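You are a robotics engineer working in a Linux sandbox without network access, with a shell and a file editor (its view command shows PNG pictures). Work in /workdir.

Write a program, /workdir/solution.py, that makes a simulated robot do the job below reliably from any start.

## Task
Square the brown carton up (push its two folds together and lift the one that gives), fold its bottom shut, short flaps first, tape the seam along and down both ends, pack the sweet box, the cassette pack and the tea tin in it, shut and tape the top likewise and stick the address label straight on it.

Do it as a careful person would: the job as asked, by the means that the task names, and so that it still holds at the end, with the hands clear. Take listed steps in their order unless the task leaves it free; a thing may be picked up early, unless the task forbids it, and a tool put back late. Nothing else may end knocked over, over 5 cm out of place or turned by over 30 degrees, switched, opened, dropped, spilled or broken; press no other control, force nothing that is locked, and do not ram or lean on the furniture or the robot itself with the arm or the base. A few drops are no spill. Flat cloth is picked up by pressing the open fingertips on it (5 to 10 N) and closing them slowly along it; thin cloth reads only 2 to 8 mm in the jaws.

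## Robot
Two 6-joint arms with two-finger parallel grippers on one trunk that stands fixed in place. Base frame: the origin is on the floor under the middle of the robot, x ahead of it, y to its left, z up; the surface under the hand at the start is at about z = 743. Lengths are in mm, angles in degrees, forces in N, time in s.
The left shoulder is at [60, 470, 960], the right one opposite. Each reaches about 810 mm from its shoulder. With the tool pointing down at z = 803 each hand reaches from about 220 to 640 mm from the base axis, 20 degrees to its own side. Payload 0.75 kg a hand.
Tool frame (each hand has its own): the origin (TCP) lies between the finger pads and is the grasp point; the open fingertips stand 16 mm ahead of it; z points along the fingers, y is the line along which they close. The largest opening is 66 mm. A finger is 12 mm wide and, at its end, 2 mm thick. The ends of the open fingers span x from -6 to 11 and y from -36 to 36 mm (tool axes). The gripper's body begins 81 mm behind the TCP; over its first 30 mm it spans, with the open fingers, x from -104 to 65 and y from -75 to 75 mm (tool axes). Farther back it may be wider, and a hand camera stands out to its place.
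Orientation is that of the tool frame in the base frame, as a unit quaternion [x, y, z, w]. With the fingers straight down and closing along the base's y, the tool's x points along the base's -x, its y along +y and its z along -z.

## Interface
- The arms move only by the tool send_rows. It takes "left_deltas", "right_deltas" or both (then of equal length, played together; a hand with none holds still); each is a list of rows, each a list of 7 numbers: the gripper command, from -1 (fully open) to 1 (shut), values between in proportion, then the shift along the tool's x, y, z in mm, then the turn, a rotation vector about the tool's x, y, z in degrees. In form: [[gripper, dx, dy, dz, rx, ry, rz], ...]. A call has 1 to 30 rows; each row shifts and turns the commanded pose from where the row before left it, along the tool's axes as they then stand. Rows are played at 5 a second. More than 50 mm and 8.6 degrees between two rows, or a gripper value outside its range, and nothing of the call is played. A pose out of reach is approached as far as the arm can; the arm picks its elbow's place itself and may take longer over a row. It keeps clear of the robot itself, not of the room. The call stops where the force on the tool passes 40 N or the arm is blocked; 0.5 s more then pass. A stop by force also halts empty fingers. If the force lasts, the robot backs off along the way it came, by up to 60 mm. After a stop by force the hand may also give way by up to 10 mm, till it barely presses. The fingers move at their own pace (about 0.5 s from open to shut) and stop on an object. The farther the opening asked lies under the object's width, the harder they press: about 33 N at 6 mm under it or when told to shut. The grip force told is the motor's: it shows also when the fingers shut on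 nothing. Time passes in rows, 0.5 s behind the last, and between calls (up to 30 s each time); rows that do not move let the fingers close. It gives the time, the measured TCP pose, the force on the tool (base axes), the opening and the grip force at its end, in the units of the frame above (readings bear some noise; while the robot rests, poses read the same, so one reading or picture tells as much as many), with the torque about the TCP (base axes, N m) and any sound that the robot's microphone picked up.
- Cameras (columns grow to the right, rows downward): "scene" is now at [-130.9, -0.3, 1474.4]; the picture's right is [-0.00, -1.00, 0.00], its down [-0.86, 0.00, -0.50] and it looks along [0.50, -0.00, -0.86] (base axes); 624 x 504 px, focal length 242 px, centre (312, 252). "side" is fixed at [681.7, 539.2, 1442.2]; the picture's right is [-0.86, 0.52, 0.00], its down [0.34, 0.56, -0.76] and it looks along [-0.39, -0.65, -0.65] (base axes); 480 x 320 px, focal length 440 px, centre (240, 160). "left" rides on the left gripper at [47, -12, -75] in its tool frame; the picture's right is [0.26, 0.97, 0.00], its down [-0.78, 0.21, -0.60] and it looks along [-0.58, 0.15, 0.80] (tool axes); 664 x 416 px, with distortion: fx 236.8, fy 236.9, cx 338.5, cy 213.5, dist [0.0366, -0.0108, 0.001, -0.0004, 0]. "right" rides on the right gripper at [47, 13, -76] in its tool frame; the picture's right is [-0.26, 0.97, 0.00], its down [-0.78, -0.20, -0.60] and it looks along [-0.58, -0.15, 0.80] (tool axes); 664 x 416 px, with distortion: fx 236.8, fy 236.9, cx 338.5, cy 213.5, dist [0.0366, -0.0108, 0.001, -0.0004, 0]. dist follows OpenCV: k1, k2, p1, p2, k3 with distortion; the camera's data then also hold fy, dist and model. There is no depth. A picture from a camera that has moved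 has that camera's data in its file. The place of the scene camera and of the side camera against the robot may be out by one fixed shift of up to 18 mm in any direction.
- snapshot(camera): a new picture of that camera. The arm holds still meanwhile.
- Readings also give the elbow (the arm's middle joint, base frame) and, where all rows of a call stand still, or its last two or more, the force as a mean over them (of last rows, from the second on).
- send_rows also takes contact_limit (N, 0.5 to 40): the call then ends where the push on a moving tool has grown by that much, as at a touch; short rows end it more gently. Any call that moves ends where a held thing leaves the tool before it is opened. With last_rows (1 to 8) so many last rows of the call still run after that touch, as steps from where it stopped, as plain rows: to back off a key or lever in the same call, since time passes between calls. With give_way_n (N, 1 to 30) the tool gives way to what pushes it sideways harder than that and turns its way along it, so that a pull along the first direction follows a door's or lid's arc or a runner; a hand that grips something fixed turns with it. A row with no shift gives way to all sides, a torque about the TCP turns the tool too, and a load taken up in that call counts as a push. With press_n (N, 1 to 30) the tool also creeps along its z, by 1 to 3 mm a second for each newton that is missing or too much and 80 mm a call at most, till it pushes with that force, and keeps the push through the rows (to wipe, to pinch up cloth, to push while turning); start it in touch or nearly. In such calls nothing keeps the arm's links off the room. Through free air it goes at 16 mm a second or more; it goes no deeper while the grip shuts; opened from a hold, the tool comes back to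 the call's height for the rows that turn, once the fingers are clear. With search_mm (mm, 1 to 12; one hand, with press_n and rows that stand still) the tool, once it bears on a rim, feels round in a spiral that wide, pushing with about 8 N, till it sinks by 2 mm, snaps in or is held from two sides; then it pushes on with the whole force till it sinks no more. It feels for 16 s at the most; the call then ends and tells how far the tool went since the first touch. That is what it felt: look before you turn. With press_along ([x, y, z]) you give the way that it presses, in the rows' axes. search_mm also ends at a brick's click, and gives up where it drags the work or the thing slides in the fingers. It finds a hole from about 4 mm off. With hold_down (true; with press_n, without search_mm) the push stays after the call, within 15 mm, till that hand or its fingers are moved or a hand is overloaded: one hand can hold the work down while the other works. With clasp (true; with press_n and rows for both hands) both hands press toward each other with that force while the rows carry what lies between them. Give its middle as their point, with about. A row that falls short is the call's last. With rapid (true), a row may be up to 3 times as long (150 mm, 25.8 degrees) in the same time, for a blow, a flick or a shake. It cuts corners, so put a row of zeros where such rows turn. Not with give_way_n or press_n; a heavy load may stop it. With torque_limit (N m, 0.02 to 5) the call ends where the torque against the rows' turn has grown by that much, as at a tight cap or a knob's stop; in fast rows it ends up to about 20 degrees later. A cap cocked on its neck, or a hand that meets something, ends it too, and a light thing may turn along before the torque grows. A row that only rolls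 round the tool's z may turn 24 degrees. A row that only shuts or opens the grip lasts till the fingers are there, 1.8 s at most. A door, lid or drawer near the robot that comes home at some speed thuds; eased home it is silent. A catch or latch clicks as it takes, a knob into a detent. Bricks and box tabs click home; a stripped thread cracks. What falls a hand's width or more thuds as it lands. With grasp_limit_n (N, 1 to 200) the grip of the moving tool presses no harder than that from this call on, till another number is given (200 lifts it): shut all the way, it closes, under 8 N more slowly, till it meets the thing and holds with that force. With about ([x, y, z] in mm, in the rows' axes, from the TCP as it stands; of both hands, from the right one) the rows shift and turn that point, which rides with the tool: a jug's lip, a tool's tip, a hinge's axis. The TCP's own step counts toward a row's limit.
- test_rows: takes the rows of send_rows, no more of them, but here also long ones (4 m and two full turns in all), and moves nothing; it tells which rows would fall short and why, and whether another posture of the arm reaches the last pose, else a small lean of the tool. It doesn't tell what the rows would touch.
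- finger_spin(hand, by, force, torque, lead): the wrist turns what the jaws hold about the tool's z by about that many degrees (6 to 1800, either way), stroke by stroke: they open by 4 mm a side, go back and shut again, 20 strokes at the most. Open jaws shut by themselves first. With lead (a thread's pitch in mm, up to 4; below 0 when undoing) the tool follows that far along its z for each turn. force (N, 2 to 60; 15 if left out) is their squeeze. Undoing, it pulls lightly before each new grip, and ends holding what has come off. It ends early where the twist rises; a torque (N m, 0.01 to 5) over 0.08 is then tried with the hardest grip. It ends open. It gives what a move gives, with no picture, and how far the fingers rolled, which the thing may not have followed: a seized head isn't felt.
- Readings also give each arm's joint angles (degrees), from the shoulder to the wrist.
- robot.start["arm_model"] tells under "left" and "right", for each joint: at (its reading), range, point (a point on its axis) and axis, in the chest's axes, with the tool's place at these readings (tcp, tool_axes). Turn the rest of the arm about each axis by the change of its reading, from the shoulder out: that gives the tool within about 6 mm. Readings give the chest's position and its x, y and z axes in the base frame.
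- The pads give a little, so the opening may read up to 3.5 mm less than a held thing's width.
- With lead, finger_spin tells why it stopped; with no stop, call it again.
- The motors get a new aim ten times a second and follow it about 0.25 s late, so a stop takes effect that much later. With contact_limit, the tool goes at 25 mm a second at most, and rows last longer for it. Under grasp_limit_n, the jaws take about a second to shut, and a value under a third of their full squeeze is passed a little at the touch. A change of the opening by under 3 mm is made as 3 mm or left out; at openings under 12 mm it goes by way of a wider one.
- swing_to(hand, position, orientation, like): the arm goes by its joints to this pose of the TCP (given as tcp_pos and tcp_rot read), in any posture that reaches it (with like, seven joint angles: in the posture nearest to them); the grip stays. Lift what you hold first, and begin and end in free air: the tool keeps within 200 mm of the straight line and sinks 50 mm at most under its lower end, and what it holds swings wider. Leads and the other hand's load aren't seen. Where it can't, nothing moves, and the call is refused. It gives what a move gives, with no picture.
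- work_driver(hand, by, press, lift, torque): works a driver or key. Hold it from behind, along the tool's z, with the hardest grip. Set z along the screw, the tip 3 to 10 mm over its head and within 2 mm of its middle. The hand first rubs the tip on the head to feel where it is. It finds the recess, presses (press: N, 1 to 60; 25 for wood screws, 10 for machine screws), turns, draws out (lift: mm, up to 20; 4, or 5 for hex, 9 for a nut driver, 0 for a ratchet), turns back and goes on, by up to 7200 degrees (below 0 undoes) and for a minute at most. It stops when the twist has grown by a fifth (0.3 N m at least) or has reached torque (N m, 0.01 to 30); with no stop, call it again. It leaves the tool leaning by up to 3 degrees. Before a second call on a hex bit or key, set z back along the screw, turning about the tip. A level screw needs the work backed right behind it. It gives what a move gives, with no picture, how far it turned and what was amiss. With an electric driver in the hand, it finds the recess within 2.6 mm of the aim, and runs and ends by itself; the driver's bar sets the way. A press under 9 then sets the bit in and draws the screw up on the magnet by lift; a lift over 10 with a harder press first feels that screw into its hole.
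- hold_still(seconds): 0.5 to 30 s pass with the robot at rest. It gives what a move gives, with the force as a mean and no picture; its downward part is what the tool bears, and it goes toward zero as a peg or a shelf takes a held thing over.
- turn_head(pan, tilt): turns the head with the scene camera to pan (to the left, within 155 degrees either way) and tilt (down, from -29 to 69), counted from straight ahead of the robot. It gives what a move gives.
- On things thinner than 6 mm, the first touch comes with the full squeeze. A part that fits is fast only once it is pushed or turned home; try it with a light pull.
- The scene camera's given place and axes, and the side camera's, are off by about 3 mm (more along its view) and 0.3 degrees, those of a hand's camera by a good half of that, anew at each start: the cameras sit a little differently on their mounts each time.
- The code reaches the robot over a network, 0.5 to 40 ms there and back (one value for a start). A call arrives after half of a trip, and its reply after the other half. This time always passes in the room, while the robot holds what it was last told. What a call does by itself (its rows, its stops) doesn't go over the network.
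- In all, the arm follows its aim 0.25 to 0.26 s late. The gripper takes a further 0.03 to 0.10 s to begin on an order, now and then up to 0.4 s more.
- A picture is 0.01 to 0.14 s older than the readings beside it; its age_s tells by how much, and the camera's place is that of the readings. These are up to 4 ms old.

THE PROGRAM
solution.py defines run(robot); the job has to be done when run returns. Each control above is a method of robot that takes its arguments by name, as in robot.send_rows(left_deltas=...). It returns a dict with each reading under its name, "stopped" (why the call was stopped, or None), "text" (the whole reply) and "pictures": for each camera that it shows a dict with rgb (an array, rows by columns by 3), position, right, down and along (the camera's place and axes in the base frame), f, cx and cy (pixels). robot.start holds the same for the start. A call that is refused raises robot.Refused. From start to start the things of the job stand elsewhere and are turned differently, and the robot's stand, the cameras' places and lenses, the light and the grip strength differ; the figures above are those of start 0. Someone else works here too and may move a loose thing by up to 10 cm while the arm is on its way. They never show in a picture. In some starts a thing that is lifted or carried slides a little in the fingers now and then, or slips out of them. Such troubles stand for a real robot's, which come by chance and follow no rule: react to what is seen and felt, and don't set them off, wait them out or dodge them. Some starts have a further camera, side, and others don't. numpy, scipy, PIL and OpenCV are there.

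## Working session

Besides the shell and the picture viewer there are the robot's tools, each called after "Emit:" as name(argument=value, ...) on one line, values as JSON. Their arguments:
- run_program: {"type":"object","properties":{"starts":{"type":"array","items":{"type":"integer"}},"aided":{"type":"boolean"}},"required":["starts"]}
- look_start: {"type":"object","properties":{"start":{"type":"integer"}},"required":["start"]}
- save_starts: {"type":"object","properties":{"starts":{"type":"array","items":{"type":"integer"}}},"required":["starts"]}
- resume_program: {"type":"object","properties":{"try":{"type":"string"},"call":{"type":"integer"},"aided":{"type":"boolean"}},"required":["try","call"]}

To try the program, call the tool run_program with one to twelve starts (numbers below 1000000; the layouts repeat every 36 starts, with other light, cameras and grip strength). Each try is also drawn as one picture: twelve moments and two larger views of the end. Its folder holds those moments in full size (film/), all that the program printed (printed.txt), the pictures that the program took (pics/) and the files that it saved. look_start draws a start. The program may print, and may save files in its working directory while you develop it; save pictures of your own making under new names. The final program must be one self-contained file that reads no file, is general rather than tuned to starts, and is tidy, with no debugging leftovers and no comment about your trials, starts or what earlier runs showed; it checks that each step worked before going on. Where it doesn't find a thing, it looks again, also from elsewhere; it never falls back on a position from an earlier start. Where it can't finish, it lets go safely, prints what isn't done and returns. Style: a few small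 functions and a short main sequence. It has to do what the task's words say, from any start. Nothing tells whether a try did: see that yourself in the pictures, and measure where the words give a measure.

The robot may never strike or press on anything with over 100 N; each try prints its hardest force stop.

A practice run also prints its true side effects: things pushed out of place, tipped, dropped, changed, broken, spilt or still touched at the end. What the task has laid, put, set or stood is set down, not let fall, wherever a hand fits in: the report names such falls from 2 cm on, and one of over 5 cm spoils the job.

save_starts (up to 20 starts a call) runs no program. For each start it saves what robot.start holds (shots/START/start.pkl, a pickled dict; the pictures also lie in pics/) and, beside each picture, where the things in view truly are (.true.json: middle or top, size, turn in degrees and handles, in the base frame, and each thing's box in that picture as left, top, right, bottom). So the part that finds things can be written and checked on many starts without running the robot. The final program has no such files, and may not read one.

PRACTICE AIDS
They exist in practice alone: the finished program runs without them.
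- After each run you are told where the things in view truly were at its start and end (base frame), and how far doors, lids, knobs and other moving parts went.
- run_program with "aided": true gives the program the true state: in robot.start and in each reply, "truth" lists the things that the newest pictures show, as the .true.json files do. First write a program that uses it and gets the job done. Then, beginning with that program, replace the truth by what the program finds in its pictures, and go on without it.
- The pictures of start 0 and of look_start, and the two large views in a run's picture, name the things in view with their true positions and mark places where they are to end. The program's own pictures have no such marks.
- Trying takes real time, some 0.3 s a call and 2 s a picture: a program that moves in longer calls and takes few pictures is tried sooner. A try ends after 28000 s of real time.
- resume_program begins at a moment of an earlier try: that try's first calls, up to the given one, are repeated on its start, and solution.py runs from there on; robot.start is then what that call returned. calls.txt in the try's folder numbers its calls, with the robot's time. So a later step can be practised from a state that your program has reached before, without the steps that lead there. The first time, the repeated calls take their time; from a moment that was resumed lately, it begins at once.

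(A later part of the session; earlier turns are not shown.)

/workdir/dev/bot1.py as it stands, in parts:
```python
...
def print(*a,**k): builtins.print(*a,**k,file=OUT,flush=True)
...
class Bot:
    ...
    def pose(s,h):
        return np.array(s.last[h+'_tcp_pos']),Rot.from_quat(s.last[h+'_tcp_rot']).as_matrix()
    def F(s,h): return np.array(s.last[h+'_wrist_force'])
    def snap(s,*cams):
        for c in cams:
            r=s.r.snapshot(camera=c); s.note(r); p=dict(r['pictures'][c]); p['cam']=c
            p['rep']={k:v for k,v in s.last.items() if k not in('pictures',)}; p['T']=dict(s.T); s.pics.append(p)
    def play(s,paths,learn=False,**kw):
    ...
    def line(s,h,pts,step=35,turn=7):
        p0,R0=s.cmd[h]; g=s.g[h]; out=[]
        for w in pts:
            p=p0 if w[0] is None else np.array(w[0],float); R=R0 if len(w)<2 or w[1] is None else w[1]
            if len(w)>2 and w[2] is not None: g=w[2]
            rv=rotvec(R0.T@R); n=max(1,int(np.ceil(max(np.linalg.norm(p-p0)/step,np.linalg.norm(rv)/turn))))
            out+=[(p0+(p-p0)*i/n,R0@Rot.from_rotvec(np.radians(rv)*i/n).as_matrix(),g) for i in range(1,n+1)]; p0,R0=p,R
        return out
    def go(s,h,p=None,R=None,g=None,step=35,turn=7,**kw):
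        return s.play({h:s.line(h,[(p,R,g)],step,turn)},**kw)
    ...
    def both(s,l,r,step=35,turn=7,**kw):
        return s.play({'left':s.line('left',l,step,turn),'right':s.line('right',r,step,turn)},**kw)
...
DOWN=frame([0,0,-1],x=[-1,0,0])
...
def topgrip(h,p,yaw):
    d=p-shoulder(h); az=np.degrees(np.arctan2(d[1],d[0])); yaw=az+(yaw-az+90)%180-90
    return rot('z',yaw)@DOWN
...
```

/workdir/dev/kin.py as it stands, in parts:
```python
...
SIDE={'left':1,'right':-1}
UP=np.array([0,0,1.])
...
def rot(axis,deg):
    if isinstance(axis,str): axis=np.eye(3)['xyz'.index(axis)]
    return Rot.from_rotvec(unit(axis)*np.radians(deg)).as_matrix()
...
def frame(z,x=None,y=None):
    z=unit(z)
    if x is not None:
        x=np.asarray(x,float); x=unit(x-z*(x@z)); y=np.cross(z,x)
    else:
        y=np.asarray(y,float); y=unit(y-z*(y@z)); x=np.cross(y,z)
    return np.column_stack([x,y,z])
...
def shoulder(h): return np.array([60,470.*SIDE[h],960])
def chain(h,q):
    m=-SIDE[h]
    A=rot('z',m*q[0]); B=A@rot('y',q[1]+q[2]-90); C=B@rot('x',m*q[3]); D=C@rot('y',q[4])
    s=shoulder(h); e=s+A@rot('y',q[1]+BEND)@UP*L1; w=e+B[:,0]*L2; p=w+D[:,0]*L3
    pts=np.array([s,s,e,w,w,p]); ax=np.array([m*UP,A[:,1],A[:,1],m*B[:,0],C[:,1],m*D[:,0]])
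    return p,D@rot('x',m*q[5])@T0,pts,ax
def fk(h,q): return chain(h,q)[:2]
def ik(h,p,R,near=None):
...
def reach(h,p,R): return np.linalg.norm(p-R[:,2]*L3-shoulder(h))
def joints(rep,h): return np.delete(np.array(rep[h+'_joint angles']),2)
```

```bash
cd /workdir
cat > dev/e_cal.py <<'EOF'
def main(b):
    b.quiet=True
    home={'left':np.array([330,450,1020.]),'right':np.array([330,-450,1020.])}
    b.both([(home['left'],DOWN)],[(home['right'],DOWN)],learn=True)
    b.snap('scene','side')
    rng=np.random.default_rng(1); out=[]
    def jmove(h,q):
        q0=b.q[h]; n=int((np.abs(q-q0)/[4,4,5,6,6,7]).max())+1
        return b.play({h:[(*fk(h,q0+(q-q0)*i/n),b.g[h]) for i in range(1,n+1)]},learn=True)
    for h,name in(('right','sweet box'),('left','cassette pack')):
        t=b.T[name]; p0=np.array([*t['centre'][:2],t['foot_top_z'][1]-(14 if h=='right' else 25)]); R0=topgrip(h,p0,t['yaw'])
        b.go(h,p0+UP*110,R0,-1,learn=True); b.go(h,p0+UP*50,learn=True); b.go(h,p0,step=15); b.go(h,g=1); b.go(h,p0+UP*150,learn=True)
        k=0
        while k<70:
            p=np.array([rng.uniform(270,470),SIDE[h]*rng.uniform(-130,350),rng.uniform(900,1080)])
            d=p-shoulder(h); az=np.degrees(np.arctan2(d[1],d[0]))
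            R=rot('z',az+rng.uniform(-70,70))@rot('y',-rng.uniform(-15,90))@DOWN@rot('z',rng.uniform(-120,120))
            q=ik(h,p,R)
            if k%2: q=b.q[h]+rng.choice([-3,3],6); p,R=fk(h,q)
            if reach(h,p,R)>595 or abs(q[3])>100 or not 12<q[4]<115 or abs(q[5])>160 or p[2]<890: continue
            if min(fk(h,b.q[h]+(q-b.q[h])*f)[0][2] for f in np.linspace(0,1,9))<885: continue
            jmove(h,q); k+=1
            tt=[t for t in b.last['truth'] if t['name']==name]
            if not tt: b.snap('scene','side',h)
            out.append((h,joints(b.last,h),b.pose(h),b.dir[h].copy(),b.T[name],b.F(h)))
        jmove(h,ik(h,p0+UP*150,R0)); b.go(h,p0+UP*3,step=20); b.go(h,g=-1); b.go(h,p0+UP*150); jmove(h,ik(h,home[h],DOWN)); b.snap('scene')
    pickle.dump(out,open('cal.pkl','wb'))
EOF
./mk dev/e_cal.py
```

```text
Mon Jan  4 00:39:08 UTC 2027
```

Emit:
run_program(starts=[3,16], aided=true)

```text
start 3: the simulator could not run this start; take another

start 16: the program ran to its end; ended at 422 s after 174 calls; force stops 0; side effects: none; picture: runs/008_start16/film.png
truly, at the start (base frame, mm): brown carton middle [408.0, -167.0, 745.0], turned -87.0 degrees; sweet box middle [375.0, 65.0, 762.0], turned 169.0 degrees; brown carton inside top [361.0, -170.0, 822.0], turned -87.0 degrees; cassette pack middle [509.0, 180.0, 779.0], turned -112.0 degrees; tea tin middle [345.0, 160.0, 779.0], turned 25.0 degrees; address label middle [615.0, 27.0, 819.0], turned -95.0 degrees; brown carton left bottom flap middle [319.0, -137.0, 752.0], turned to 0.0 degrees (shut 90.0, open 0.0); brown carton front bottom flap middle [317.0, -172.0, 745.0], turned to 0.0 degrees (shut 90.0, open 0.0); brown carton left wall middle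 [406.0, -132.0, 752.0], turned to 2.0 degrees (shut 90.0, open 0.0); brown carton back bottom flap middle [324.0, -322.0, 755.0], turned to 0.0 degrees (shut 90.0, open 0.0); brown carton left top flap middle [494.0, -128.0, 752.0], turned to 0.0 degrees (shut 90.0, open 0.0); brown carton back wall middle [416.0, -317.0, 755.0], turned to 178.0 degrees (shut 90.0, open 0.0); label feeder middle [653.0, 23.0, 781.0], turned -95.0 degrees; brown carton front top flap middle [499.0, -163.0, 745.0], turned to 0.0 degrees (shut 90.0, open 0.0)
truly, at the end (base frame, mm): brown carton middle [408.0, -167.0, 745.0], turned -87.0 degrees; sweet box middle [375.0, 65.0, 762.0], turned 169.0 degrees; brown carton inside top [361.0, -170.0, 822.0], turned -87.0 degrees; cassette pack middle [509.0, 171.0, 779.0], turned -109.0 degrees; tea tin middle [345.0, 160.0, 779.0], turned 25.0 degrees; address label middle [615.0, 27.0, 819.0], turned -95.0 degrees; red tape gun middle [379.0, -502.0, 773.0], turned -1.0 degrees; brown carton back bottom flap middle [324.0, -322.0, 755.0], turned to 0.0 degrees (shut 90.0, open 0.0); brown carton back wall middle [416.0, -317.0, 755.0], turned to 178.0 degrees (shut 90.0, open 0.0); brown carton back top flap middle [507.0, -312.0, 755.0], turned to 0.0 degrees (shut 90.0, open 0.0); brown carton front bottom flap middle [317.0, -172.0, 745.0], turned to 0.0 degrees (shut 90.0, open 0.0); brown carton leaflet middle [714.0, -341.0, 876.0], turned -94.0 degrees; brown carton left bottom flap middle [319.0, -137.0, 752.0], turned to 0.0 degrees (shut 90.0, open 0.0); brown carton left wall middle [406.0, -132.0, 752.0], turned to 2.0 degrees (shut 90.0, open 0.0); brown carton front top flap middle [499.0, -163.0, 745.0], turned to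 0.0 degrees (shut 90.0, open 0.0)
truly, parts that move: brown carton left bottom flap turns from 90 (shut) to 0 (open) degrees: 0 at the start, 0 to 0 on the way, 0 at the end; brown carton front bottom flap turns from 90 (shut) to 0 (open) degrees: 0 at the start, 0 to 0 on the way, 0 at the end; brown carton left wall turns from 90 (shut) to 0 (open) degrees: 2 at the start, 2 to 2 on the way, 2 at the end; brown carton back bottom flap turns from 90 (shut) to 0 (open) degrees: 0 at the start, 0 to 0 on the way, 0 at the end; brown carton left top flap turns from 90 (shut) to 0 (open) degrees: 0 at the start, 0 to 0 on the way, 0 at the end; brown carton back wall turns from 90 (shut) to 0 (open) degrees: 178 at the start, 178 to 178 on the way, 178 at the end; brown carton front top flap turns from 90 (shut) to 0 (open) degrees: 0 at the start, 0 to 0 on the way, 0 at the end; brown carton back top flap turns from 90 (shut) to 0 (open) degrees: 0 at the start, 0 to 0 on the way, 0 at the end
```

```bash
cd /workdir; cat runs/008*/out.txt | cut -c1-200 | head; cat > dev/cal3.py <<'EOF'
import sys; sys.path.insert(0,'dev')
from kin import *
from scipy.optimize import least_squares
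np.set_printoptions(precision=2)
for run in sys.argv[1:]:
    res=pickle.load(open(run+'/cal.pkl','rb'))
    for h in SIDE:
        D=[r for r in res if r[0]==h]
        Q=[ik(h,*r[2],r[1]) for r in D]; LV=[]
        for q in Q:
            p,R,pts,ax=chain(h,q); ms=[((pts[1]+pts[2])/2,.8,1),((pts[2]+pts[3])/2,.75,2),(pts[3]+R[:,2]*110-R[:,0]*10,.8,5),(p,.15,5)]
            LV.append(np.array([sum(m*np.cross(c-pts[j],-UP)@ax[j] for c,m,k in ms if k>=j) for j in range(6)])/100)
        def resid(x,full=False):
            out=[]
            for r,q,lv in zip(D,Q,LV):
                p,R=fk(h,q+x[6:12]+x[12:18]*lv+x[18:24]*np.tanh(lv*30)+x[24:30]*r[3]); t=r[4]
                Ro=R@Rot.from_rotvec(np.radians(x[3:6])).as_matrix()@DOWN
                tilt=np.degrees(np.arccos(Ro[2,2])); yaw=np.degrees(np.arctan2(Ro[1,0],Ro[0,0]))
                out.append([*(p+R@x[:3]+x[30:33]-t['centre']),tilt-t['tilt'],((yaw-t['yaw']+90)%180-90)*np.hypot(*Ro[:2,0])])
            return np.array(out)
        for name,idx in(('none',[]),('off',[*range(6,11)]),('off+sag',[*range(6,11),*range(13,18)]),('off+sag+base',[*range(6,11),*range(13,18),30,31,32]),('off+sag+back',[*range(6,11),*range(13,18),21,22,23,24,27,28,29,30,31,32])):
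            idx=list(range(6))+idx
            def mk(y): x=np.zeros(33); x[idx]=y; return x
            y=least_squares(lambda y:np.r_[resid(mk(y)).ravel(),y*.02],np.zeros(len(idx)),loss='soft_l1',max_nfev=12).x
            r=resid(mk(y)); print(run[-2:],h[0],name,y[6:],'rms',np.sqrt((r**2).mean(0)))
EOF
time python3 dev/cal3.py runs/008*
```

```text
REACH right [372.2  32.8 885. ]
REACH right [375.  65. 876.]
REACH right [375.  65. 846.]
REACH right [375.  65. 816.]
REACH right [375.   65.  803.5]
REACH right [375.  65. 791.]
REACH right [375.   65.  778.5]
REACH right [375.  65. 766.]
REACH right [375.  65. 766.]
REACH right [375.  65. 796.]Traceback (most recent call last):
  File "/workdir/dev/cal3.py", line 24, in <module>
    y=least_squares(lambda y:np.r_[resid(mk(y)).ravel(),y*.02],np.zeros(len(idx)),loss='soft_l1',max_nfev=12).x
      ~~~~~~~~~~~~~^^^^^^^^^^^^^^^^^^^^^^^^^^^^^^^^^^^^^^^^^^^^^^^^^^^^^^^^^^^^^^^^^^^^^^^^^^^^^^^^^^^^^^^^^^
    return func(*args, **kwargs)
    vector_fun = VectorFunction(
        fun_wrapped,
    ...<6 lines>...
        workers=workers
    )
    self._update_fun()
    ~~~~~~~~~~~~~~~~^^
    self.f = self.fun_wrapped(xp_copy(self.x))
             ~~~~~~~~~~~~~~~~^^^^^^^^^^^^^^^^^
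    return np.atleast_1d(self.fun(x))
                         ~~~~~~~~^^^
    return self.f(x, *self.args, **self.kwargs)
           ~~~~~~^^^^^^^^^^^^^^^^^^^^^^^^^^^^^^
  File "/workdir/dev/cal3.py", line 24, in <lambda>
    y=least_squares(lambda y:np.r_[resid(mk(y)).ravel(),y*.02],np.zeros(len(idx)),loss='soft_l1',max_nfev=12).x
                                   ~~~~~^^^^^^^
  File "/workdir/dev/cal3.py", line 17, in resid
    Ro=R@Rot.from_rotvec(np.radians(x[3:6])).as_matrix()@DOWN
                                                         ^^^^
NameError: name 'DOWN' is not defined

real	0m0.526s
user	0m0.547s
sys	0m0.081s
```

```bash
cd /workdir; ls runs/ runs/008*
cat > dev/dog.py <<'EOF'
import threading as _th, os as _os
_dog=_th.Timer(900,lambda:_os._exit(3)); _dog.daemon=True; _dog.start()
EOF
sed -i 's#cat dev/kin.py#cat dev/dog.py dev/kin.py#' mk; echo "DOWN=frame([0,0,-1],x=[-1,0,0])" >> dev/kin.py; time timeout 500 python3 dev/cal3.py runs/008_start16
```

```text
runs/:
003_start7
004_start11
004_start18
004_start23
005_start11
006_start11
007_start11
008_start16
008_start3

runs/008_start16:
cal.pkl
calls.txt
film
film.png
log.pkl
out.txt
pics
printed.txt
solution.py

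runs/008_start3:
out.txt
pics
printed.txt
solution.py
16 l none [] rms [4.96 5.29 8.63 3.28 3.41]
16 l off [-1.35  0.13 -0.22  3.49  0.72] rms [3.05 3.95 6.84 2.46 2.53]
16 l off+sag [-1.34  0.53  0.65  3.5   0.91 -0.03 -0.25 -0.23 -0.18  7.79] rms [2.91 3.98 6.85 2.48 2.53]
16 l off+sag+base [-1.17  0.69  0.06  3.53  0.62 -0.04 -0.18 -0.39 -0.17  7.23 -0.71  3.   -1.5 ] rms [2.63 3.97 6.86 2.44 2.57]
16 l off+sag+back [-1.15  0.6   0.16  3.52  0.6  -0.03 -0.2  -0.65 -0.03 -3.95  0.19 -0.01  0.53  0.02  0.    0.01  0.08 -0.59  3.   -1.67] rms [2.66 3.93 6.85 2.41 2.57]
16 r none [] rms [120.67 242.9  131.37  42.83  46.49]
16 r off [ 11.9   33.27 -11.71   7.09 -19.98] rms [ 90.55 162.18  65.71  37.07  48.77]
16 r off+sag [12.22 11.27 -2.94  3.52 -9.45  2.6  -1.2   3.27  3.11 -0.01] rms [ 93.69 177.4   90.81  37.64  49.26]
16 r off+sag+base [12.08  5.42 -2.45  4.6  -6.09  4.52 -3.81  1.42  1.54 -0.01  0.26  3.74 -1.37] rms [ 91.67 158.01 114.1   41.02  47.9 ]
16 r off+sag+back [ 10.51  16.62  -4.16   6.5  -12.75   1.69  -1.49   3.25   4.24  -0.07   5.55   4.5   -1.49  -3.74  -6.5   -0.8    0.99   2.83   8.72  -3.34] rms [ 86.83 170.29  83.4   32.31  48.07]
real	0m11.550s
user	0m13.581s
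sys	0m0.046s
```

```bash
cd /workdir && sed -i "s/for h in SIDE:/for h in ['left']:/" dev/cal3.py && cat >> dev/cal3.py <<'EOF'
        np.set_printoptions(precision=0,linewidth=250)
        for k in range(5): print(' '.join('%d'%round(v) for v in r[:,k]))
EOF
timeout 500 python3 dev/cal3.py runs/008_start16 | tail -5; grep -v REACH runs/008_start16/out.txt | cut -c1-250 | head -5;  grep -v REACH runs/008_start3/out.txt | cut -c1-250 | head -5
```

```text
-2 -2 4 6 0 -2 2 2 8 9 0 -1 -4 -3 0 -1 1 1 1 1 0 0 1 1 1 0 -1 -1 1 0 2 1 1 0 0 1 1 1 0 0 0 0 1 1 -2 -1 -1 -1 0 0 1 2 0 -2 0 1 -1 0 -6 -6 -2 -2 2 4 -1 -1 -2 -2 -8 -6
-9 -9 -4 -4 -4 -5 -4 -3 4 3 -4 -5 -4 -4 1 0 0 0 1 0 0 0 -1 -1 0 1 0 0 -1 -1 -1 0 0 0 0 0 -1 0 0 1 -1 0 0 -1 0 0 1 1 0 -1 0 2 2 2 0 -1 8 8 -2 -2 7 9 12 12 2 1 7 7 4 4
-6 -6 -10 -9 -11 -10 -10 -11 -2 -1 -8 -9 -7 -8 -8 -5 -1 -1 -1 -1 -1 -1 -1 -1 -1 -1 -1 -1 -1 0 0 -1 -1 -1 0 0 0 0 0 0 0 0 4 3 3 3 3 3 4 4 10 9 10 9 9 9 11 11 11 11 12 11 6 6 12 13 12 12 11 11
-1 1 -8 -7 -3 -5 -6 -3 2 2 1 2 2 3 3 1 1 0 0 1 -1 -1 0 0 0 0 1 1 1 1 -1 -1 1 1 -1 -1 1 0 0 0 1 0 -2 -2 1 1 -1 -1 -1 -2 -3 -3 -1 -1 -3 -3 -1 -2 -1 -1 3 3 -1 0 -4 -5 2 2 5 4
7 8 3 4 4 4 4 3 -7 -8 -3 -2 -4 -4 0 0 1 0 0 0 0 0 0 0 0 0 0 0 1 1 -1 -1 0 0 0 0 0 0 -1 -1 0 0 0 1 -1 -1 -1 -1 0 0 0 1 -1 -1 0 0 2 3 -3 -3 2 2 -5 -4 -1 0 -3 -3 -1 0
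```

```bash
cd /workdir && python3 - <<'EOF'
s=open('dev/cal3.py').read()
s=s.replace("for r,q,lv in zip(D,Q,LV):","for n,(r,q,lv) in enumerate(zip(D,Q,LV)):\n                g=np.searchsorted([15,16,42,50],n,side='right'); gx=x[:6]+(x[33+6*g:39+6*g] if g<4 else 0)")
s=s.replace("x[3:6]","gx[3:6]").replace("R@x[:3]","R@gx[:3]").replace("np.zeros(33)","np.zeros(57)").replace("idx=list(range(6))+idx","idx=list(range(6))+idx+list(range(33,57))").replace("y[6:],","y[6:-24],")
s=s.replace("        np.set_printoptions(precision=0,linewidth=250)","        print(y[-24:].reshape(4,6))\n        print(np.abs(LV).mean(0))")
s=s[:s.index("        for k in range(5)")]
open('dev/cal3.py','w').write(s)
EOF
timeout 500 python3 dev/cal3.py runs/008_start16
```

```text
16 l none [] rms [4.49 3.68 5.12 2.3  1.37]
16 l off [-1.33 -0.08  0.06  3.45  0.43] rms [1.17 0.77 1.14 0.48 0.52]
16 l off+sag [-1.42 -0.3   0.99  3.58  0.41 -0.   -0.21  0.12  0.1  -0.17] rms [1.26 0.91 2.23 0.43 0.52]
16 l off+sag+base [-1.1   0.15 -0.26  3.5   0.24 -0.01 -0.    0.08  0.16  0.15 -0.14  3.13 -0.18] rms [0.84 0.52 1.25 0.38 0.51]
16 l off+sag+back [-1.09 -0.48 -0.36  3.56  0.34  0.05  0.01 -0.14  0.51 -0.13  0.17 -0.12  0.23  0.01 -0.02 -0.01  0.05  0.16  3.41 -2.37] rms [0.88 0.83 2.61 0.52 0.5 ]
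[[ -0.92   0.08 -23.36  -0.14 -13.13   2.19]
 [ -0.4   -0.66  -4.68   2.24  -1.87   0.28]
 [ -2.03  -0.3  -12.87  -0.08  -5.99   0.18]
 [ -1.53  -0.23  -9.44  -0.38  -3.77   0.22]]
[0.   6.86 4.09 0.34 0.32 0.03]
```

```bash
cd /workdir
mkdir -p src; cat > src/p1_math.py <<'EOF'
"""Make up a flat carton, pack it, tape it and label it with a two-armed robot (mm, degrees, N)."""
import itertools
from collections import namedtuple

import cv2
import numpy as np
from scipy.spatial.transform import Rotation

# ---------------------------------------------------------------- geometry

X, Y, UP = np.eye(3)
CORNERS = np.array(list(itertools.product((-1.0, 1.0), repeat=3)))


class Failed(Exception):
    """A step did not work and cannot be made good."""


def unit(v):
    return np.asarray(v, float) / np.linalg.norm(v)


def norm(v):
    return np.linalg.norm(v, axis=-1)


def sin(angle):
    return np.sin(np.radians(angle))


def cos(angle):
    return np.cos(np.radians(angle))


def acos(value):
    return np.degrees(np.arccos(np.clip(value, -1, 1)))


def heading(v):
    return np.degrees(np.arctan2(v[1], v[0]))


def wrap(angle, period=360):
    return (angle + period / 2) % period - period / 2


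def rot(rotvec):
    return cv2.Rodrigues(np.radians(np.asarray(rotvec, float)))[0]


def rotvec(R):
    return np.degrees(Rotation.from_matrix(R[:3, :3]).as_rotvec())


def pose(p=(0, 0, 0), R=np.eye(3)):
    T = np.eye(4)
    T[:3, :3], T[:3, 3] = R, p
    return T


def turn(vector, about=(0, 0, 0)):
    """The turn by a rotation vector about a point."""
    R = rot(vector)
    return pose(about - R @ np.asarray(about, float), R)


def inv(T):
    return pose(-T[:3, :3].T @ T[:3, 3], T[:3, :3].T)


def apply(T, points):
    return np.asarray(points, float) @ T[:3, :3].T + T[:3, 3]


def axes(z, x):
    """The orientation with this z axis whose x axis is nearest to the given one."""
    z = unit(z)
    y = unit(np.cross(z, x))
    return np.column_stack([np.cross(y, z), y, z])


def between(A, B, share):
    return pose(A[:3, 3] + share * (B - A)[:3, 3], A[:3, :3] @ rot(share * rotvec(inv(A) @ B)))


def gap(A, B):
    """The distance and the angle between two poses."""
    return norm((A - B)[:3, 3]), acos((np.sum(A[:3, :3] * B[:3, :3]) - 1) / 2)


# ---------------------------------------------------------------- the arms' build

SIDE = {"left": 1, "right": -1}
SHOULDER = {hand: np.array([60, 470.0 * side, 960]) for hand, side in SIDE.items()}
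UPPER_ARM, FOREARM, HAND, ELBOW_BEND = 305.94, 300.0, 199.8, 11.31
TOOL_AXES = axes(X, -UP)


def links(hand, q):
    """The poses of the upper arm, the forearm, the wrist and the tool."""
    mirror = -SIDE[hand]
    waist = rot(UP * mirror * q[0])
    upper = pose(SHOULDER[hand], waist @ rot(Y * (q[1] + ELBOW_BEND - 90)))
    fore = pose(apply(upper, X * UPPER_ARM), waist @ rot(Y * (q[1] + q[2] - 90)) @ rot(X * mirror * q[3]))
    wrist = fore @ pose(X * FOREARM, rot(Y * q[4]))
    return upper, fore, wrist, wrist @ pose(X * HAND, rot(X * mirror * q[5]) @ TOOL_AXES)


def forward(hand, q):
    return links(hand, q)[3]


def stretch(hand, T):
    """How far the wrist is from the shoulder."""
    return norm(T[:3, 3] - HAND * T[:3, 2] - SHOULDER[hand])


def inverse(hand, T, near=(0, 0, 0, 0, 90, 0)):
    mirror = -SIDE[hand]
    wrist = T[:3, 3] - HAND * T[:3, 2] - SHOULDER[hand]
    d = min(norm(wrist), UPPER_ARM + FOREARM - 0.5)
    lift = acos(wrist[2] / norm(wrist)) - acos((UPPER_ARM**2 + d * d - FOREARM**2) / (2 * UPPER_ARM * d))
    elbow = 180 - acos((UPPER_ARM**2 + FOREARM**2 - d * d) / (2 * UPPER_ARM * FOREARM))
    M = (rot(UP * heading(wrist)) @ rot(Y * (lift + elbow - 90))).T @ T[:3, :3] @ TOOL_AXES.T
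    roll, pitch, spin = mirror * heading((-M[2, 0], M[1, 0])), acos(M[0, 0]), mirror * heading((M[0, 2], M[0, 1]))
    arm = [mirror * heading(wrist), lift - ELBOW_BEND, elbow + ELBOW_BEND]
    both = np.array([arm + [roll, pitch, spin], arm + [wrap(roll + 180), -pitch, wrap(spin + 180)]])
    return both[np.argmin(np.abs(both - near).sum(1))]


EOF
cat > src/p2_shapes.py <<'EOF'
# ---------------------------------------------------------------- shapes

Part = namedtuple("Part", "T half edges")   # a block's pose, its half sizes, the lines that show on it
EDGE_ENDS = [(i, j) for i in range(8) for j in range(i) if bin(i ^ j).count("1") == 1]
NO_EDGES = np.zeros((0, 2, 3))


def block(T, low, high, edges=None):
    low, high = np.array(low, float), np.array(high, float)
    half = np.abs(high - low) / 2
    return Part(T @ pose((low + high) / 2), half, (CORNERS * half)[EDGE_ENDS] if edges is None else edges)


def drum(T, centre, radius, low, high, rims=(1,)):
    n = 16 if radius > 20 else 10
    ring = np.array([[cos(a), sin(a), 0] for a in np.linspace(0, 360, n + 1)]) * radius / cos(150 / n)
    ring = np.stack([ring[:-1], ring[1:]], 1)
    edges = np.concatenate([ring + UP * rim * (high - low) / 2 for rim in rims])
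    return Part(T @ pose([*centre, (low + high) / 2]), np.array([0.72 * radius] * 2 + [(high - low) / 2]), edges)


def finger_points(width, side):
    """The corners of a finger in the tool frame."""
    sections = [(16, -6, 6, 2.5), (-38, -16, 16, 25), (-66, -19, 19, 26)]
    return np.array([[x, side * (width / 2 + y), z] for z, a, b, t in sections for x in (a, b) for y in (0, t)])


def arm_parts(hand, q):
    upper, fore, wrist, tool = links(hand, q)
    return [block(upper, (-30, -45, -40), (335, 45, 85)), block(fore, (-30, -42, -42), (325, 42, 42)),
            block(wrist, (0, -35, -35), (90, 35, 35)), block(tool, (-38, -75, -111), (38, 75, -72)),
            block(tool, (-104, -28, -125), (-38, 28, -75)), block(tool, (38, -28, -105), (65, 28, -68))]


CARD = 3.5                          # the carton's board
LENGTH, WIDTH, FLAP = 220, 150, 75.5
FLAPS = ("front", "right", "back", "left")


def carton_walls(T, square):
    """Each wall's frame (x along it, y into the carton, z to the top), half length and half height."""
    corner = T @ pose((-LENGTH / 2, -WIDTH / 2, 0))
    for length, height, bend in [(LENGTH, 53, square), (WIDTH, 49, 180 - square)] * 2:
        yield corner @ pose((length / 2, -CARD / 2, 0)), length / 2, height
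        corner = corner @ pose(X * length, rot(UP * bend))


def carton_parts(T, square, top=(0,) * 4, bottom=(0,) * 4, D=(1, 4, 0, 0)):
    parts = []
    for i, (wall, length, height) in enumerate(carton_walls(T, square)):
        parts.append(block(wall, (-length, -CARD / 2, -height), (length, CARD / 2, height)))
        for way, angle in ((1, top[i]), (-1, bottom[i])):
            hinge, a = wall @ pose(UP * way * height, rot(-X * way * angle)), length - D[i % 2]
            parts.append(block(hinge, (-a, -CARD / 2, 0), (a, CARD / 2, way * (FLAP + D[2 + i % 2]))))
    return parts


EOF
cat > src/p3_vision.py <<'EOF'
# ---------------------------------------------------------------- matching shapes to pictures


class View:
    """A picture, with the arms' readings at that moment."""

    def __init__(self, camera, picture, joints, widths):
        self.camera, self.picture, self.joints, self.widths = camera, picture, joints, widths
        self.rgb = np.ascontiguousarray(picture["rgb"], np.uint8)
        self.told = pose(picture["position"], axes(picture["along"], picture["right"]))
        self.blurs = {}

    def place(self, state):
        """Where the camera truly is."""
        error = state[self.camera + " camera"]
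        if self.camera == "scene":
            return pose(self.told[:3, 3] + error[:3], rot(error[3:]) @ self.told[:3, :3])
        hand, q = self.camera, self.joints[self.camera]
        return forward(hand, q + state[hand]) @ inv(forward(hand, q)) @ self.told @ pose(error[:3], rot(error[3:]))

    def pixels(self, points):
        """The pixels of points given in the camera's axes."""
        c, z = self.picture, np.maximum(points[..., 2], 1.0)
        x, y = points[..., 0] / z, points[..., 1] / z
        if c.get("dist") is not None:
            r = np.minimum(x * x + y * y, 3.0)
            bulge = 1 + c["dist"][0] * r + c["dist"][1] * r * r
            x, y = x * bulge + c["dist"][3] * r, y * bulge + c["dist"][2] * r
        return np.clip(np.stack([c["cx"] + c["f"] * x, c["cy"] + c.get("fy", c["f"]) * y], -1) - 0.5, -9000, 9000)

    def project(self, state, points):
        return self.pixels(apply(inv(self.place(state)), points))

    def blurred(self, sigma):
        if sigma not in self.blurs:
            self.blurs[sigma] = cv2.GaussianBlur(np.sqrt(self.rgb.astype(np.float32) + 10) / 6, (0, 0), sigma)
        return self.blurs[sigma]

    def clear(self, state):
        """The mask of the pixels that no arm hides."""
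        mask = np.zeros(self.rgb.shape[:2], np.uint8)
        mask[2:-2, 2:-2] = 1
        for hand in SIDE:
            q = self.joints[hand] + state[hand]
            hulls = [apply(forward(hand, q), finger_points(self.widths[hand], side)) for side in (1, -1)]
            if hand != self.camera:
                hulls += [apply(part.T, CORNERS * part.half) for part in arm_parts(hand, q)]
            for hull in hulls:
                hull = apply(inv(self.place(state)), hull)
                if hull[:, 2].min() > 5:
                    cv2.fillConvexPoly(mask, cv2.convexHull(self.pixels(hull).astype(np.int32)), 0)
        return cv2.erode(mask, np.ones((3, 3) if self.camera == "scene" else (15, 15), np.uint8))


def sample(image, uv):
    flat = uv.reshape(-1, 2).astype(np.float32)
    grid = np.resize(flat, (len(flat) // 1000 + 1, 1000, 2))
    values = cv2.remap(image, grid, None, cv2.INTER_LINEAR, borderMode=cv2.BORDER_REPLICATE)
    return values.reshape(-1, *image.shape[2:])[:len(flat)].reshape(uv.shape[:-1] + image.shape[2:])


def hidden(eye, points, parts):
    result = np.zeros(len(points), bool)
    for part in parts:
        start, half = apply(inv(part.T), eye), part.half - 0.3
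        if half.min() > 0:
            ray = apply(inv(part.T), points) - start + 1e-9
            a, b = (-half - start) / ray, (half - start) / ray
            enter, leave = np.minimum(a, b).max(1), np.maximum(a, b).min(1)
            result |= (enter < leave) & (enter > 0) & (enter < 1)
    return result


def seen_strokes(view, state, parts, others=(), pixels=10):
    """Short pieces of the parts' edges that are in sight: the part of each, and its ends on that part."""
    eye, owners, ends = view.place(state)[:3, 3], [], [NO_EDGES]
    for i, part in enumerate(parts):
        for a, b in part.edges:
            size = max(12, pixels * norm(apply(part.T, (a + b) / 2) - eye) / view.picture["f"])
            if norm(b - a) > 6:
                cuts = np.linspace(a, b, max(1, round(norm(b - a) / size)) + 1)
                ends.append(np.stack([cuts[:-1], cuts[1:]], 1))
                owners += [i] * (len(cuts) - 1)
    owners, ends = np.array(owners, int), np.concatenate(ends)
    world = stroke_ends(parts, owners, ends)
    local = apply(inv(view.place(state)), world)
    uv = view.pixels(local)
    keep = (local[..., 2].min(1) > 15) & (norm(uv[:, 1] - uv[:, 0]) > 2) & sample(view.clear(state), uv).all(1)
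    keep &= ~hidden(eye, world.mean(1), [*parts, *others])
    return owners[keep], ends[keep]


def stroke_ends(parts, owners, ends):
    T = np.array([part.T for part in parts])[owners]
    return np.einsum("nij,nkj->nki", T[:, :3, :3], ends) + T[:, None, :3, 3]


def across(uv, count=5):
    """Points along strokes given by their ends, and the strokes' normals."""
    way = uv[..., 1, :] - uv[..., 0, :]
    points = uv[..., :1, :] + way[..., None, :] * np.linspace(0.1, 0.9, count)[:, None]
    return points, way[..., ::-1] * (1, -1) / (norm(way)[..., None] + 1e-6)


def edge_score(view, uv, sigma):
    """For each stroke, how clearly (0 to 1) the picture has an edge along it."""
    points, normal = across(uv, 3)
    reach, image = normal[..., None, :] * (0.5 + sigma), view.blurred(sigma)
    steps = sample(image, points + reach) - sample(image, points - reach)
    mean = steps.mean(-2)
    strength = np.maximum(norm(mean) - 0.8 * norm(steps - mean[..., None, :]).mean(-1), 0)
    return strength / (strength + 0.08)


def find_edges(view, uv, reach):
    """For each stroke the nearest clear edge: a point on it, its normal and a weight."""
    points, normal = across(uv, 7)
    offsets = np.arange(-reach - 1.5, reach + 1.6, 0.5)
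    profile = sample(view.blurred(0.7), points[:, None] + offsets[:, None, None] * normal[:, None, None]).mean(2)
    slope, offsets = norm(profile[:, 2:] ** 2 - profile[:, :-2] ** 2), offsets[2:-2]
    slope /= 2 * profile.mean((1, 2))[:, None]
    before, peak, after = slope[:, :-2], slope[:, 1:-1], slope[:, 2:]
    merit = ((peak >= before) & (peak > after)) * peak / (peak + 0.06) * np.exp(-0.7 * (offsets / reach) ** 2)
    pick = np.arange(len(uv)), merit.argmax(1)
    fine = 0.25 * (after[pick] - before[pick]) / (np.abs(2 * peak[pick] - before[pick] - after[pick]) + 1e-6)
    weight = np.clip((peak[pick] - 0.015) / 0.04, 0, 1) * (merit[pick] > 0)
    return uv.mean(1) + normal * (offsets[pick[1]] + np.clip(fine, -1, 1))[:, None], normal, weight


def fit_edges(views, state, shape, priors, others=(), reaches=(4, 3, 2, 1.5)):
    """Adjust the entries of state named in priors (mean, spread) till shape(state) lies on the pictures' edges.

    Gives, for each view, the share of the strokes that met an edge."""
    slots = [(name, i) for name, (_, spread) in priors.items() for i in np.flatnonzero(spread)]
    mean, spread = (np.array([priors[name][k][i] for name, i in slots], float) for k in (0, 1))
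    for reach in reaches:
        parts = shape(state)
        strokes = [seen_strokes(view, state, parts, others) for view in views]
        found = [find_edges(view, view.project(state, stroke_ends(parts, *s)), reach)
                 for view, s in zip(views, strokes)]

        def misses():
            now = shape(state)
            return np.concatenate([((view.project(state, stroke_ends(now, *s)).mean(1) - f[0]) * f[1]).sum(1)
                                   for view, s, f in zip(views, strokes, found)])

        miss, weight, columns = misses(), np.concatenate([f[2] for f in found]), []
        for name, i in slots:
            state[name][i] += 0.02
            columns.append((misses() - miss) / 0.02)
            state[name][i] -= 0.02
        J, step = np.array(columns).T, np.zeros(len(slots))
        pull = (np.array([state[name][i] for name, i in slots]) - mean) / spread**2
        for scale in np.geomspace(reach, 0.25 * reach, 6):
            w = weight / (1 + ((miss + J @ step) / scale) ** 2) ** 2
            step = -np.linalg.solve(J.T @ (J * w[:, None]) + np.diag(spread**-2.0), J.T @ (w * miss) + pull)
        for (name, i), change in zip(slots, step):
            state[name][i] += change
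    met = np.split(weight * (np.abs(miss + J @ step) < 1), np.cumsum([len(f[2]) for f in found])[:-1])
    return np.array([m.sum() / (len(m) + 3) for m in met])


def search(score, start, spread, count=300, rounds=6):
    """The best of clouds of trial values that close in on the highest score."""
    random = np.random.default_rng(0)
    mean, cover, best = np.array(start, float), np.diag(np.square(spread, dtype=float)), np.array(start, float)
    for _ in range(rounds):
        trials = np.vstack([best, random.multivariate_normal(mean, cover, count)])
        elite = trials[np.argsort(-score(trials))[:max(8, count // 15)]]
        cover = 0.5 * (elite - mean).T @ (elite - mean) / len(elite) + 0.5 * np.atleast_2d(np.cov(elite.T))
        best, mean = elite[0], elite.mean(0)
    return best


EOF
cat > dev/ba.py <<'EOF'
import sys,pickle
for f in('p1_math','p2_shapes','p3_vision'): exec(open(f'src/{f}.py').read())
np.set_printoptions(precision=2,suppress=True,linewidth=200)
def mkview(c):
    r=c['rep']; return View(c['cam'],c,{h:np.delete(r[h+'_joint angles'],2) for h in SIDE},{h:r[h+'_width'] for h in SIDE})
def show(view,state,parts,sc=1,crop=None,others=()):
    im=view.rgb.copy(); m=view.clear(state); im[(m==0)&(cv2.dilate(m,np.ones((3,3),np.uint8))>0)]=(255,0,255)
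    im=cv2.resize(im,None,fx=sc,fy=sc,interpolation=cv2.INTER_CUBIC)
    uv=view.project(state,stroke_ends(parts,*seen_strokes(view,state,parts,others)))
    for a,b in (uv+.5)*sc-.5: cv2.line(im,tuple(((a*.7+b*.3)*16).astype(int).tolist()),tuple(((a*.3+b*.7)*16).astype(int).tolist()),(0,255,0),1,cv2.LINE_AA,4)
    return im if crop is None else im[int(crop[1]*sc):int(crop[3]*sc),int(crop[0]*sc):int(crop[2]*sc)]
def on(s,n): return pose([*s[n][:2],s['table'][0]],rot(UP*s[n][2]))
def shape(s):
    P=carton_parts(on(s,'carton')@pose(UP*(75+CARD),axes(Y,-X))@turn(Y*180),s['sq'][0],D=s['D'])
    for n,z in(('sweet box',(75,22,36)),('cassette pack',(55,18,70))): P.append(block(on(s,n),(-z[0],-z[1],0),z))
    f=s['F']; P.append(block(on(s,'label feeder'),(-f[0],f[1],0),(f[0],f[2],f[3])))
    P.append(block(on(s,'label feeder'),(-30,f[4],f[5]),(30,f[4]+90,f[5]+.1)))
    P.append(drum(on(s,'tea tin'),(0,0),27,0,70))
    g=s['G']; T=on(s,'red tape gun')
    P+=[drum(T,g[:2],g[2],g[13],g[3]),drum(T,g[:2],g[4],g[3],g[3]+.1),drum(T,g[5:7],g[7],g[13],g[8])]
    P.append(block(T@pose((-93,-17.5,29),rot(UP*g[9])),(g[10],-g[11],-g[12]),(g[14],g[11],g[12])))
    p=s['P']; P.append(block(np.eye(4),(p[0],-p[2],p[4]),(p[1],p[2],p[3])))
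    return P
if __name__=='__main__':
  for run,dl,dr in(('runs/004_start11',[-.09,1.4,-1.5,-.64,1.87,-.42],[-1.58,-.47,.76,3.85,.75,-.8]),('runs/004_start23',[1.18,.23,-.49,-2.28,-.71,-.91],[.18,.38,.51,-1.59,-1.54,3.05]),('runs/004_start18',[1.72,.46,-.39,-3,-1.98,-.1],[-.41,.63,0,-.66,.58,-1.86])):
    L=pickle.load(open(run+'/log.pkl','rb')); T=L['pics'][-1]['T']
    V=[mkview(c) for i,c in enumerate(L['pics']) if c['cam'] in SIDE or i==0]
    A=lambda *a:np.array(a,float)
    s={n:A(*T[n]['centre'][:2],T[n]['yaw']) for n in('sweet box','cassette pack','label feeder','tea tin','red tape gun','brown carton')}; s['carton']=s.pop('brown carton')
    sd={n:[.4,.4,.4] for n in s}
    s.update({'table':A(T['sweet box']['foot_top_z'][0]),'left':A(*dl),'right':A(*dr),'sq':A(2),'D':A(1,4,0,0),'F':A(60,-55,59,73,-83,75),'G':A(40,7,55,53,38,139,-20,14,54,20,-62,17,13,3,62),'P':A(-310,180,630,833,810)})
    sd.update({'table':[.3],'left':[3]*6,'right':[3]*6,'sq':[.2],'D':[2]*4,'F':[4]*6,'G':[8]*15,'P':[30]*5})
    for c in('left','right','scene'): s[c+' camera']=np.zeros(6); sd[c+' camera']=[2,2,2,.2,.2,.2] if c in SIDE else [12,12,12,.3,.3,.3]
    try: s.update(pickle.load(open('dev/dims.pkl','rb')))
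    except Exception: pass
    pr={n:(s[n].copy(),sd[n]) for n in sd}
    fit_edges(V[:1],s,lambda s:shape(s)[:-5],{'scene camera':pr['scene camera']},reaches=(7,5,3,2))
    met=fit_edges(V,s,shape,pr,reaches=(10,8,8,5,4,3,2,2))
    print(run,met.mean()); [print('  ',n,s[n]) for n in sd if len(s[n])!=3]
    pickle.dump({n:s[n] for n in 'DFGP'},open('dev/dims.pkl','wb')); pickle.dump(s,open(run+'/state.pkl','wb'))
    if run.endswith('11'):
        P=shape(s); ims=[show(V[i],s,P) for i in(2,4,8,9,21,22,23,29)]; ims.append(cv2.resize(show(V[0],s,P),(664,416)))
        cv2.imwrite('v/a.png',np.vstack([np.hstack(ims[k:k+3]) for k in(0,3,6)])[...,::-1])
EOF
time timeout 550 python3 dev/ba.py
```

```text
runs/004_start11 0.48311976
   table [743.14]
   left [-0.04  0.37 -0.59 -0.94  1.61 -0.17]
   right [-0.92 -0.38 -0.34  2.69  1.79  0.37]
   sq [2.14]
   D [1.   4.   1.79 1.79]
   F [ 60.   -48.9   65.1   74.95 -85.26  76.49]
   G [ 36.63   7.73  55.    54.29  38.   132.74 -33.32  14.    60.84   0.21 -56.59  17.    13.     3.18  67.41]
   P [-314.4   175.6   630.    833.44  810.44]
   left camera [-1.22 -0.48  2.64  0.17 -0.05 -0.03]
   right camera [ 2.05 -1.34  2.29 -0.33  0.23  0.15]
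   scene camera [-14.74   5.97   1.12   0.11  -0.06  -0.19]
runs/004_start23 0.47122368
   table [732.19]
   left [ 1.69  0.34 -0.46 -3.07 -0.87 -0.5 ]
   right [ 0.78  0.81 -0.92 -2.35 -0.16  3.84]
   sq [2.27]
   D [1.   4.   1.93 1.93]
   F [ 60.   -49.58  64.42  74.53 -84.01  76.42]
   G [ 33.75   9.74  55.    51.3   38.   140.61 -43.06  14.    54.21  -4.03 -58.17  17.    13.     7.75  65.83]
   P [-314.1   175.9   630.    833.61  810.61]
   left camera [-1.35  0.5  -1.47 -0.2   0.09  0.08]
   right camera [ 0.61 -1.19 -2.56  0.   -0.16 -0.12]
   scene camera [-9.79 -8.36 -5.25  0.13  0.13 -0.01]
runs/004_start18 0.46959016
   table [741.98]
   left [ 1.58  0.44 -0.11 -2.77 -1.97 -0.41]
   right [ 0.22  0.83 -0.68 -1.23  1.43 -0.82]
   sq [2.25]
   D [1.   4.   2.71 2.98]
   F [ 60.   -54.34  59.66  70.68 -83.04  73.37]
   G [ 34.21   9.26  55.    51.26  38.   137.76 -48.82  14.    51.43  -0.06 -58.17  17.    13.     1.84  65.83]
   P [-314.3   175.7   630.    834.86  811.86]
   left camera [-0.79  1.13  0.81  0.    0.12  0.09]
   right camera [-0.31  0.58  2.71 -0.17  0.13  0.11]
   scene camera [ 6.4   7.39 -6.04  0.17  0.01  0.06]
real	0m36.983s
user	0m38.811s
sys	0m0.427s
```

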